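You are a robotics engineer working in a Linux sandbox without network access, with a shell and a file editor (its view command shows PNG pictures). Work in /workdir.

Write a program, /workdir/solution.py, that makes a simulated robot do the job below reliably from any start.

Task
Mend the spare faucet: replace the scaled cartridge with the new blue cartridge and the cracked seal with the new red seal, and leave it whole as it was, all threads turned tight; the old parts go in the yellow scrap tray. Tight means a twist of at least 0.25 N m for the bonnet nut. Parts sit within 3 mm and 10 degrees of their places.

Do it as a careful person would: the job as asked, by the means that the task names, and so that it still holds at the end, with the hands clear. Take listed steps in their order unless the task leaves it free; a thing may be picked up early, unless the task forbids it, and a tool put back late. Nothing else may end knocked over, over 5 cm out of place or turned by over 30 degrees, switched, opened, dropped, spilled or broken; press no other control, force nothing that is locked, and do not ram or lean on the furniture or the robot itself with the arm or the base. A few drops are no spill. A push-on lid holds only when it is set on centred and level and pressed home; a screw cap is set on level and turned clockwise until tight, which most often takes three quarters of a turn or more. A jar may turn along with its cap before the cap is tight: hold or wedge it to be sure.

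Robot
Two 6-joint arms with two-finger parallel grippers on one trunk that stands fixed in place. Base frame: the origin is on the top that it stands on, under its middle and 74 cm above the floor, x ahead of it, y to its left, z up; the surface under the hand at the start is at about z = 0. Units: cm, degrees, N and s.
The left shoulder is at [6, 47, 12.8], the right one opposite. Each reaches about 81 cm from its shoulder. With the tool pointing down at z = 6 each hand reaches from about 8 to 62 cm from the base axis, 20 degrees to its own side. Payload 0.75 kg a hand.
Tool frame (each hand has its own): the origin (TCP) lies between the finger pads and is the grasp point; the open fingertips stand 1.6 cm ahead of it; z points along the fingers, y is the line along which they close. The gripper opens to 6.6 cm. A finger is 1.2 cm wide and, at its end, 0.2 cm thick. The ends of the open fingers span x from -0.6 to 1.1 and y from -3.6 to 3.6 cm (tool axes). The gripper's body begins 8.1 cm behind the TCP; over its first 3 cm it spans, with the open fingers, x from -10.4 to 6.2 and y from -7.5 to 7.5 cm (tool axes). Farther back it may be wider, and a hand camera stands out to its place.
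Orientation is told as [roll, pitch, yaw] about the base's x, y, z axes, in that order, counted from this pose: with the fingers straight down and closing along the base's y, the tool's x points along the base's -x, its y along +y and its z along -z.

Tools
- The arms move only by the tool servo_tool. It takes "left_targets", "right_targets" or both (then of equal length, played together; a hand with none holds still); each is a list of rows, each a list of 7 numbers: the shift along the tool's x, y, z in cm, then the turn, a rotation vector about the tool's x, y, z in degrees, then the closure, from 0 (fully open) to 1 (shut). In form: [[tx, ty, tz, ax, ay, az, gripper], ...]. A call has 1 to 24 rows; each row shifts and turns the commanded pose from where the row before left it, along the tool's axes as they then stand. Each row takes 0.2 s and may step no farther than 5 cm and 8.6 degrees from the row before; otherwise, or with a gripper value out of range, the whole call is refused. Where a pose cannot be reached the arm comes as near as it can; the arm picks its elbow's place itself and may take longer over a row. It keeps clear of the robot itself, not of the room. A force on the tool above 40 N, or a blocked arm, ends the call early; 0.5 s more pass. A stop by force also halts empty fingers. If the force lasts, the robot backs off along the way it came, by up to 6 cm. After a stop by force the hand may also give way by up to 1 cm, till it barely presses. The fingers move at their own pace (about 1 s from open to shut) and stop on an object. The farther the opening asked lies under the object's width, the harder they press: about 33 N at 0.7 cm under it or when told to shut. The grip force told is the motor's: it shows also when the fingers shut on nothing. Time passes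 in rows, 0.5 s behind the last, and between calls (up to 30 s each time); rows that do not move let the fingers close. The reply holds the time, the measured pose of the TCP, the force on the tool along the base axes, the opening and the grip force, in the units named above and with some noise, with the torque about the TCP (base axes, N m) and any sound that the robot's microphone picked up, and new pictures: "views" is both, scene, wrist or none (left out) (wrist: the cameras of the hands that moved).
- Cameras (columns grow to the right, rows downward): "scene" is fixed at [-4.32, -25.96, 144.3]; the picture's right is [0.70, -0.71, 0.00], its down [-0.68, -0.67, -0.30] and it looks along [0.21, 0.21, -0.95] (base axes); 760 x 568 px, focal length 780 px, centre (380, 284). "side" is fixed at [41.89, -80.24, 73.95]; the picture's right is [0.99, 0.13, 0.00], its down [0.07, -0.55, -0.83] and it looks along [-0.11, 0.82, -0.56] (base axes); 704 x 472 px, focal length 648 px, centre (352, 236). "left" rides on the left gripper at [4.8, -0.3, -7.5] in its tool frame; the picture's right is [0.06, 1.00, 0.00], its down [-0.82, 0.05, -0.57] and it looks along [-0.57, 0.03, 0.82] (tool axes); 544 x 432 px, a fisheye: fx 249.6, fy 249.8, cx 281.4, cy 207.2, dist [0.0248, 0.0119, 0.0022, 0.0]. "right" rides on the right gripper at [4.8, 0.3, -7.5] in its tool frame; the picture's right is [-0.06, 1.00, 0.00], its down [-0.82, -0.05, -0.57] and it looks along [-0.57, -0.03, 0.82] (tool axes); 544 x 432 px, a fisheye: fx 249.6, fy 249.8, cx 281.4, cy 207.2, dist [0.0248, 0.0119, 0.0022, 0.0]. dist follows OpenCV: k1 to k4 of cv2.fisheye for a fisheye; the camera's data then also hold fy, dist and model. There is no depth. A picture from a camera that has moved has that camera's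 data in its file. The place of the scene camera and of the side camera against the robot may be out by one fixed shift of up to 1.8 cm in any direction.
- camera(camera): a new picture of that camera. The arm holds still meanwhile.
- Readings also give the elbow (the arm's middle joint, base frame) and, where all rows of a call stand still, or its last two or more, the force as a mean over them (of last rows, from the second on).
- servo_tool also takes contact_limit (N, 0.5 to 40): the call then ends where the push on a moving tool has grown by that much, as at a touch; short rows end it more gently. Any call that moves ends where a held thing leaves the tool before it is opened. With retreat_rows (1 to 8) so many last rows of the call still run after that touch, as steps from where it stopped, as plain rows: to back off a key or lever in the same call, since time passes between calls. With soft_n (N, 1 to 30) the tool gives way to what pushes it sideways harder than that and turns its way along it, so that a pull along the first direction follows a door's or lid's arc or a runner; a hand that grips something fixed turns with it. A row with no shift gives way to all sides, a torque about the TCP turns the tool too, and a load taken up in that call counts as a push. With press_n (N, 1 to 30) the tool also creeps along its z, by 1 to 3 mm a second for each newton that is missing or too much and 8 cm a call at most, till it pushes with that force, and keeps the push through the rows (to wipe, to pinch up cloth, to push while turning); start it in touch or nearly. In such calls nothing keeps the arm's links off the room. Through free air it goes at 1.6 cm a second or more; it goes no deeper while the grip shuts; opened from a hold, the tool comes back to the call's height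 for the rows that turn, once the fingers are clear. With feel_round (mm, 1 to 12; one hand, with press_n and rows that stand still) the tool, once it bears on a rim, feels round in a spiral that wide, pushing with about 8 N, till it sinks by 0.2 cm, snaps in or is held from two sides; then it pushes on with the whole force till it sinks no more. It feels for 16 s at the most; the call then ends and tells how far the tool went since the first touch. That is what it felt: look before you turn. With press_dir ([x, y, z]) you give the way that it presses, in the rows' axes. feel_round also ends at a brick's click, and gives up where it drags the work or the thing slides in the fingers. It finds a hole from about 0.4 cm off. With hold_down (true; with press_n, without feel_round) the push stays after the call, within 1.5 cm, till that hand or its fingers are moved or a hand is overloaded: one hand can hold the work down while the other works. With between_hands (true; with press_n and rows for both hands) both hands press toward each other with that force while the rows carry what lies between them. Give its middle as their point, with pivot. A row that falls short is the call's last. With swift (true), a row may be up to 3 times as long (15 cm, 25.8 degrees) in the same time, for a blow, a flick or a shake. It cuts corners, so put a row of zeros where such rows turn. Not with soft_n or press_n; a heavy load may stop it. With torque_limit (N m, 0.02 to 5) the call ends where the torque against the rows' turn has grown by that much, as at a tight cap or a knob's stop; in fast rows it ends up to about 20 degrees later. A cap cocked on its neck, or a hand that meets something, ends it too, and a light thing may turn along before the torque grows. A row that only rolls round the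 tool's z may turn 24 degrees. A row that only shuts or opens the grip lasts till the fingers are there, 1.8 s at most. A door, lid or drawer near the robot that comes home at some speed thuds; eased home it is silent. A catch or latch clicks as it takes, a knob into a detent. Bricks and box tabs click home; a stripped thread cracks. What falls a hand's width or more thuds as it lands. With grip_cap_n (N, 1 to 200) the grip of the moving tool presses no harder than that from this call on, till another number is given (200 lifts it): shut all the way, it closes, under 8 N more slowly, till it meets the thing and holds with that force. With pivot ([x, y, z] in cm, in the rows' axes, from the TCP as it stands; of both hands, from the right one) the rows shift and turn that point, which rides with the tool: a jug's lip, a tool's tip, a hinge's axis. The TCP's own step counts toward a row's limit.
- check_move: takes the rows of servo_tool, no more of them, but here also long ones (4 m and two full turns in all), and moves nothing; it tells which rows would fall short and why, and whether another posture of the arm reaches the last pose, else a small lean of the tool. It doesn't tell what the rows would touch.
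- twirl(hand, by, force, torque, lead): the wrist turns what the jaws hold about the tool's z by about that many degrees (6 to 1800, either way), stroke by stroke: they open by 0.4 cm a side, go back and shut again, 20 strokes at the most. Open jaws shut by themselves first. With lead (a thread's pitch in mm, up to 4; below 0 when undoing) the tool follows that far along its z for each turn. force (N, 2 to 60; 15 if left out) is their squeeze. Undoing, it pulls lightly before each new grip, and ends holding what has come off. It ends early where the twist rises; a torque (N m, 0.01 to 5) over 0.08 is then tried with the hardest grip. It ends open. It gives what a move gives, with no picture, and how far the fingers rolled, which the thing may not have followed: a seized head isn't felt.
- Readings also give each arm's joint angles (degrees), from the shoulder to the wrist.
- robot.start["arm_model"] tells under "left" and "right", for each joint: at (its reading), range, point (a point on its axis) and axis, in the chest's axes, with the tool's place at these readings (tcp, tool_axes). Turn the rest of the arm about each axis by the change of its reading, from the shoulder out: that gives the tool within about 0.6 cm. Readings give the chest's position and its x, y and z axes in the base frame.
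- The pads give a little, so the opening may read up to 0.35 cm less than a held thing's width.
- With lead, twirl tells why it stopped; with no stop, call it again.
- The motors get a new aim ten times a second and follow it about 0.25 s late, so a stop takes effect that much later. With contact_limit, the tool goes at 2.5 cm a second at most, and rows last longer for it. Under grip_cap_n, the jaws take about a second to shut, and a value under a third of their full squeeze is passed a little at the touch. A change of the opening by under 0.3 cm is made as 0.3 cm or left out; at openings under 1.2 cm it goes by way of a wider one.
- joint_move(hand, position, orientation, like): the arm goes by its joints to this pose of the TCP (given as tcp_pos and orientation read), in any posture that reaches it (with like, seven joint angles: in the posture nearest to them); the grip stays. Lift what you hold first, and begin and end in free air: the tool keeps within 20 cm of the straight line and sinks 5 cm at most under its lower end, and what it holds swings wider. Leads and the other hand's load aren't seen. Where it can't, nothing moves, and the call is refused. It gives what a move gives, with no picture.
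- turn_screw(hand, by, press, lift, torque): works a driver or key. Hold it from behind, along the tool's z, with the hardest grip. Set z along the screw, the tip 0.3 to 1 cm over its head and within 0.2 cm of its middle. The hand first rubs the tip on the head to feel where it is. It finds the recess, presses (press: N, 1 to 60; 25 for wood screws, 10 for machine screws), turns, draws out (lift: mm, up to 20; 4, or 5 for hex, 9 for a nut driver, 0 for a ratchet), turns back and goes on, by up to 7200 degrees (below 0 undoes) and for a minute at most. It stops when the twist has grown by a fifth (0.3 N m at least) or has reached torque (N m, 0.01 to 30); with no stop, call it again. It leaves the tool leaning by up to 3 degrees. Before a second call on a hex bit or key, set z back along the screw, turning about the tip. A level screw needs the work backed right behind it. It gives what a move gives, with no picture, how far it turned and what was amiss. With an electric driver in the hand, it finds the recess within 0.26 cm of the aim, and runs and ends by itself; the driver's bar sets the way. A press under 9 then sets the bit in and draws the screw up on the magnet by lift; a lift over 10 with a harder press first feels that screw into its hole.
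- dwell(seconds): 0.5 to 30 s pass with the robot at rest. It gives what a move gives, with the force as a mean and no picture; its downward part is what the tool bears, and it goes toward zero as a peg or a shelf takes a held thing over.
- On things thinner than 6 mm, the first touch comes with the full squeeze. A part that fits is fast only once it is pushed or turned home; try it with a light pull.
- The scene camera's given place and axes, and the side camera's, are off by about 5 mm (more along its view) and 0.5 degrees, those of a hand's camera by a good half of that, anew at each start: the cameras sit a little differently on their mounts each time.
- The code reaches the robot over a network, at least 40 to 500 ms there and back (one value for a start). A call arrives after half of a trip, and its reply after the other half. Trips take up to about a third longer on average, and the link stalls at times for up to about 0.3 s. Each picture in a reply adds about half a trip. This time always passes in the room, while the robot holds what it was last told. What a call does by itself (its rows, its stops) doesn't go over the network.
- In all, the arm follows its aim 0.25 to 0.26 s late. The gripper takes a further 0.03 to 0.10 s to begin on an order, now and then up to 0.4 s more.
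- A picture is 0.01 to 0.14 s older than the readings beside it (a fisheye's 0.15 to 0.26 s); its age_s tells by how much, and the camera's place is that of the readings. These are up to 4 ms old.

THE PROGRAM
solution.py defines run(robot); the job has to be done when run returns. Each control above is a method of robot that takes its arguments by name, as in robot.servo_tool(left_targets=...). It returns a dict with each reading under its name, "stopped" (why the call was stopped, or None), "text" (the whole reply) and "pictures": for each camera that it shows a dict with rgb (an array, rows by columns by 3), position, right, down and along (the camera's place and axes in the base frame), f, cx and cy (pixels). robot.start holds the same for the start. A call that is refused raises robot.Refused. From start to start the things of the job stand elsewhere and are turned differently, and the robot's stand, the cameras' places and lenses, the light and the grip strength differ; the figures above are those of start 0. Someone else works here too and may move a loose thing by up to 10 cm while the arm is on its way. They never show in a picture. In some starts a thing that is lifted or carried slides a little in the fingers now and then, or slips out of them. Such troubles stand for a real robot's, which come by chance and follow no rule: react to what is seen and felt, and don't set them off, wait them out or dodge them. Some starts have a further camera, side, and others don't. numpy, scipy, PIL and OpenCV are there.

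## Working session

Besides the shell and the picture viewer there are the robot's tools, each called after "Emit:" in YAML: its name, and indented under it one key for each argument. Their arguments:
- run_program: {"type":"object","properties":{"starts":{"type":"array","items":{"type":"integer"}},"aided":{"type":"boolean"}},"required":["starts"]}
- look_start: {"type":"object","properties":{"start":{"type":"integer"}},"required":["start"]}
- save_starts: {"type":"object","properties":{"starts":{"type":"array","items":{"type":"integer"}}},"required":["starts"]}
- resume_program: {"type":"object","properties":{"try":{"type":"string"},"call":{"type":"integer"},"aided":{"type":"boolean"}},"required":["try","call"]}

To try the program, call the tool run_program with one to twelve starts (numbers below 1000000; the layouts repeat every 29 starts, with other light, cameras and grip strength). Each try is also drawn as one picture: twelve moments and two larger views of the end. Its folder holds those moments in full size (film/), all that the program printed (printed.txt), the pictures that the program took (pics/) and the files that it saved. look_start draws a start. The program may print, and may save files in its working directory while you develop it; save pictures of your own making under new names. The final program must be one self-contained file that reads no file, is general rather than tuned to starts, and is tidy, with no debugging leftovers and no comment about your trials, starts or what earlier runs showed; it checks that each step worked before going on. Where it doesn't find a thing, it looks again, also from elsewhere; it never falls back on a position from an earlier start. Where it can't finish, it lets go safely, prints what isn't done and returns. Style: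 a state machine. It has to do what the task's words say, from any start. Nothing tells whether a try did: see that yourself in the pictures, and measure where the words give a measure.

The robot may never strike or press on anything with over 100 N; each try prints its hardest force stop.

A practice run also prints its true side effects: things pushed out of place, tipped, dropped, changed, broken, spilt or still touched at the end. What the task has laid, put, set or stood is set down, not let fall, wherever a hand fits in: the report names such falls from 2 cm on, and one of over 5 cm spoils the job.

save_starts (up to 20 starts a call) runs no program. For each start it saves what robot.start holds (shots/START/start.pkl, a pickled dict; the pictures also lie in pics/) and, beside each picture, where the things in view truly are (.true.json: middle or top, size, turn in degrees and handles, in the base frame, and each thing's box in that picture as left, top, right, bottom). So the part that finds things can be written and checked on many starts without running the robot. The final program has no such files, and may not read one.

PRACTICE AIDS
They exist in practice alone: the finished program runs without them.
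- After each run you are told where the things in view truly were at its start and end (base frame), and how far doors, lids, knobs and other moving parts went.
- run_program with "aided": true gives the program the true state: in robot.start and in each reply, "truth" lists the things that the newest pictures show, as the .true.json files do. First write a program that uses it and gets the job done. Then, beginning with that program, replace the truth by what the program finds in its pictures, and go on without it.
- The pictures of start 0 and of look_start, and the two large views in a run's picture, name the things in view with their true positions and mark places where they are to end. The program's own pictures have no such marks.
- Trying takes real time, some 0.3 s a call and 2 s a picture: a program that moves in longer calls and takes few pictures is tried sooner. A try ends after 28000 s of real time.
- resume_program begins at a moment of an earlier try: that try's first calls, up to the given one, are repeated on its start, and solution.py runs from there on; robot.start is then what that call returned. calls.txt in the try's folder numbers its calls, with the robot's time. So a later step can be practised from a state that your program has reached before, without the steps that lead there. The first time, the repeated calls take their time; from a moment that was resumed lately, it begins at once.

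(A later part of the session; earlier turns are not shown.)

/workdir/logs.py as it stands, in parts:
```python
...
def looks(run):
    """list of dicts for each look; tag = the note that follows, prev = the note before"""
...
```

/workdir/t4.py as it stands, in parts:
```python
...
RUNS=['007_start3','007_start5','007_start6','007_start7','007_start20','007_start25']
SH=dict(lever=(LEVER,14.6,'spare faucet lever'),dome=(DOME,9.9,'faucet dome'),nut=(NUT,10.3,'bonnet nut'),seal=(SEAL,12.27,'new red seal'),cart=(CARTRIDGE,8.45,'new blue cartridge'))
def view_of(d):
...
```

View /workdir/pics/m.png

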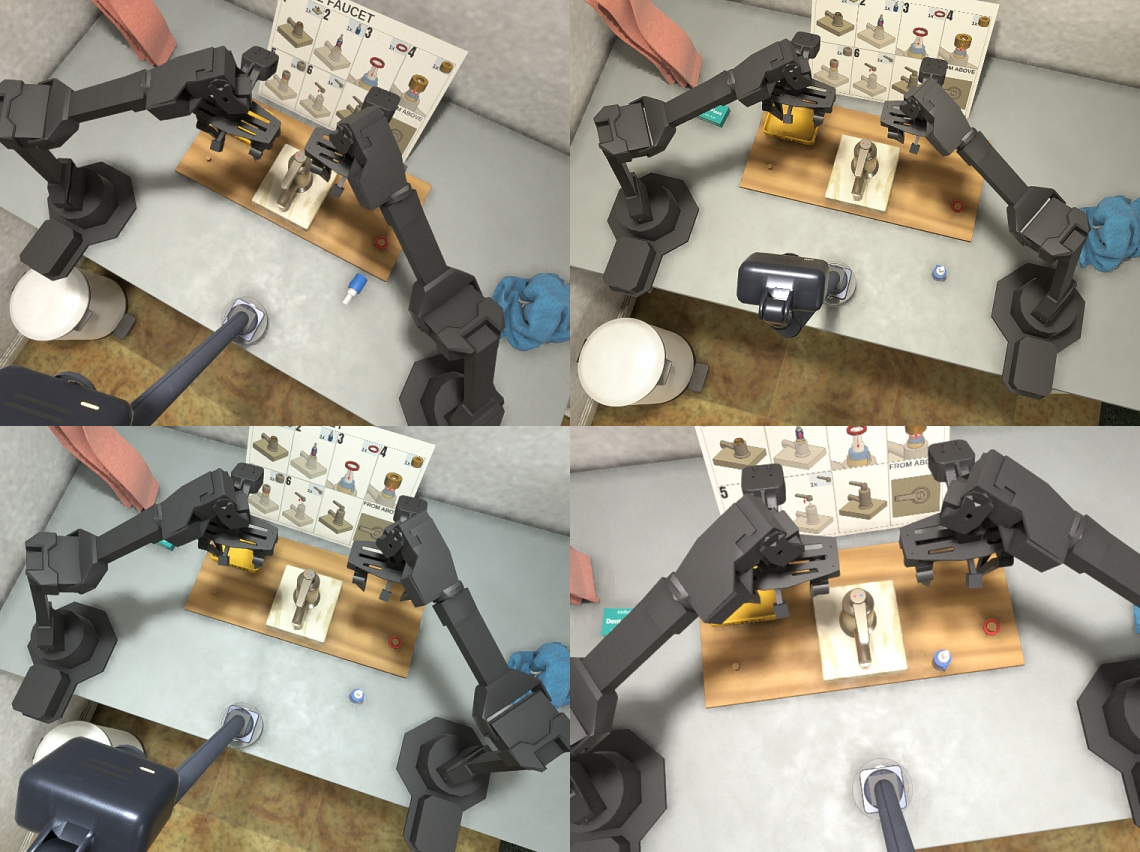

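```bash
cd /workdir; grep -n -E "^== (nut turned|more|rolled back)|TEXT|T bonnet" runs/007_start3/dbg.txt | tail -42 | sed -E 's/ z \[[^]]*\]//; s/left //; s/bonnet nut//; s/ +/ /g' | cut -c1-190 | grep -v "rolled back" | tail -30; grep -h TEXT runs/007*/dbg.txt | cut -c1-150 | sed -E 's/[0-9.]+/N/g' | sort | uniq -c | sort -rn | head -14
```

```text
268: T [ 0.1 0. 12.1] 107.0 0 [10.8, 13.5] @ 313.6
269:== nut turned t 319.4 #163 [-0.03 -0.01 11.71] w 4.28 29.3 F [3.8, -5.6, 14.5] [0.55, -0.16, 0.18] q [ 55. 34. 62. 2. 87. -163.]
273: T [ 0.1 0.1 12. ] 141.0 0 [10.7, 13.4] @ 325.4
274: TEXT ['stopped in row 2 (hand): the torque grew by the amount asked; the commanded pose is now the measured one']
275:== nut turned t 328.5 #167 [ 0.04 -0.65 10.88] w 4.9 28.9 F [0.5, -0.7, -7.1] [-0.11, -0.12, -0.37] q [ 55. 34. 63. 2. 85. 160.]
279: T [-0.1 0.3 12. ] 140.0 0 [10.7, 13.4] @ 331.0
282:== nut turned t 337.9 #172 [-0.27 0.42 12.64] w 4.28 30.0 F [4.1, -8.4, -0.1] [0.38, -0.23, 0.05] q [ 55. 32. 63. 1. 87. -165.]
286: T [-0.1 0.4 11.9] 170.0 0 [10.5, 13.2] @ 343.4
287:== nut turned t 349.4 #176 [-0.34 0.44 12.71] w 4.28 29.6 F [1.5, -3.7, 0.3] [0.04, 0.1, 0.05] q [ 55. 32. 63. 1. 87. -164.]
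291: T [-0.1 0.4 11.7] -158.0 0 [10.4, 13.1] @ 354.5
292: TEXT ['stopped in row 13 (hand): the torque grew by the amount asked; the commanded pose is now the measured one']
293:== nut turned t 360.0 #180 [ 0.44 1.04 12.78] w 4.25 28.8 F [3.1, 4.0, 1.3] [-0.43, -0.19, -0.39] q [ 54. 32. 64. 1. 87. -88.]
296: T [-0.1 0.5 11.6] -49.0 0 [10.3, 13.0] @ 360.0
298:== more t 362.2 #183 [ 0.5 1.02 12.73] w 4.18 27.8 F [5.6, -4.4, 4.4] [0.15, -0.03, 0.23] q [ 54. 32. 64. 1. 87. -89.]
300: T [-0.1 0.5 11.6] -49.0 0 [10.3, 13.0] @ 362.2
302:== more t 364.9 #185 [ 0.75 1.03 12.7 ] w 4.0 28.5 F [-3.6, 9.9, -0.2] [-0.31, -0.26, 0.15] q [ 53. 32. 64. 1. 87. -96.]
304: T [-0.1 0.5 11.6] -49.0 0 [10.3, 13.0] @ 364.9
306:== more t 367.0 #187 [ 0.93 1.04 12.69] w 3.89 25.8 F [1.3, 2.8, 0.0] [0.16, 0.08, 0.3] q [ 53. 32. 63. 1. 87. -101.]
308: T [-0.1 0.5 11.6] -49.0 0 [10.3, 13.0] @ 367.0
310:== more t 369.7 #189 [ 1.19 1. 12.7 ] w 3.74 27.7 F [4.3, 1.1, -0.3] [0.09, -0.04, 0.19] q [ 53. 32. 63. 1. 86. -108.]
312: T [-0.1 0.5 11.6] -49.0 0 [10.3, 13.0] @ 369.7
314:== more t 372.4 #191 [ 1.81 1. 12.83] w 3.06 24.6 F [16.3, -13.0, 1.9] [-0.02, 0.14, 0.12] q [ 53. 32. 63. 1. 85. -114.]
316: T [-0.1 0.5 11.6] -49.0 0 [10.3, 13.0] @ 372.4
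318:== more t 375.1 #193 [ 2.01 1.18 12.89] w 2.34 29.7 F [14.3, -8.6, 1.0] [-0.07, -0.16, 0.03] q [ 52. 32. 63. 1. 85. -121.]
320: T [-0.3 1. 11.6] -47.0 0 [10.3, 13.0] @ 375.1
325: T [-0.3 1. 11.6] -47.0 0 [10.3, 13.0] @ 381.2
371: TEXT ['stopped in row 1 (hand): the force on the tool passed its limit at 47 N (the readings are from after the stop); the commanded pose is now the measured one']
400: TEXT ['heard: snap']
405: TEXT ['heard: snap']
412: T [-0.3 0.9 11.6] -47.0 0 [10.3, 13.0] @ 448.8
     27    TEXT ['stopped in row N (left hand): the force on the tool passed its limit at N N (the readings are from after the stop); the commanded pose is n
     10    TEXT ['heard: pop']
      5    TEXT ['left hand out of reach, approached as far as the arm can: row N (row N: the arm would meet the other arm; short by N cm and N degrees)']
      4    TEXT ['stopped in row N (left hand): the torque grew by the amount asked; the commanded pose is now the measured one']
      4    TEXT ["stopped in row N (right hand): the force on the tool changed by as much as was asked; the commanded pose now lies on the row's line, as far 
      4    TEXT ["left hand out of reach, approached as far as the arm can: row N (row N: the arm would meet the robot's body; short by N cm and N degrees
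      2    TEXT ['heard: snap']
      2    TEXT ["stopped in row N (left hand): the force on the tool changed by as much as was asked; the commanded pose now lies on the row's line, as far a
      1    TEXT ['the right tool went since the first touch: [N, N, -N]', 'stopped in row N (right hand): it sank and bears again, or is held from two
      1    TEXT ['the right tool went since the first touch: [N, N, -N]', 'stopped in row N (right hand): it sank and bears again, or is held from tw
      1    TEXT ['the right tool went since the first touch: [-N, N, -N]', 'stopped in row N (right hand): it sank and bears again, or is held from tw
      1    TEXT ['the left tool went since the first touch: [N, N, -N]']
      1    TEXT ['the left tool went since the first touch: [N, N, -N]', 'stopped in row N (left hand): it sank and bears again, or is held from two 
      1    TEXT ['the left tool went since the first touch: [N, -N, -N]']
```

```bash
cd /workdir; df -h . | tail -1; du -sh runs; ls runs/007_start3 runs/007_start3/pics | head -24 | tr '\n' ' '; head -5 runs/007_start3/calls.txt | cut -c1-150; python3 - <<'E'
import logs
d=logs.looks('007_start3')[5]; print({k:(v if k!='rgb' else 0) for k,v in d['pic'].items()}); print([k for k in d['reply']]); print(d['truth']['yellow scrap tray'])
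E
```

```text
/dev/vda        252G  2.5G   79G   3% /
904M	runs
runs/007_start3: calls.txt dbg.txt film film.png log.pkl pics printed.txt solution.py  runs/007_start3/pics: 000_left.json 000_left.png 000_right.json 000_right.png 000_scene.json 000_scene.png 000_side.json 000_side.png 001_left.json 001_left.png 004_left.json 004_left.png 009_left.json 1 2.6 s servo_tool
2 3.9 s servo_tool
3 5.0 s servo_tool
4 6.6 s servo_tool
5 7.9 s servo_tool
{'position': array([27.81, 17.58, 10.67]), 'right': array([-0.1 ,  0.99, -0.02]), 'down': array([0.59, 0.08, 0.81]), 'along': array([ 0.8 ,  0.07, -0.59]), 'f': 249.6, 'cx': 281.4, 'cy': 207.2, 'fy': 249.8, 'dist': array([0.02, 0.01, 0.  , 0.  ]), 'model': 'fisheye', 'age_s': 0.189, 'rgb': 0}
['stopped', 'text', 't', 'left_tcp_pos', 'left_orientation', 'left_wrist_force', 'left_mean force', 'left_ft_torque', 'left_width', 'left_grip_force', 'left_joint angles', 'left_elbow', 'right_tcp_pos', 'right_orientation', 'right_wrist_force', 'right_mean force', 'right_ft_torque', 'right_width', 'right_grip_force', 'right_joint angles', 'right_elbow', "left joints allow a turn about the tool's z of", 'chest position', 'chest axes', 'truth', 'pictures']
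{'name': 'yellow scrap tray', 'centre': [42.5, 25.5, 2.2], 'size': [13.0, 10.0, 2.5], 'yaw': -90.0, 'tilt': 0, 'foot_top_z': [0.9, 3.4], 'c': array([ 8. , 20.5,  2.2])}
```

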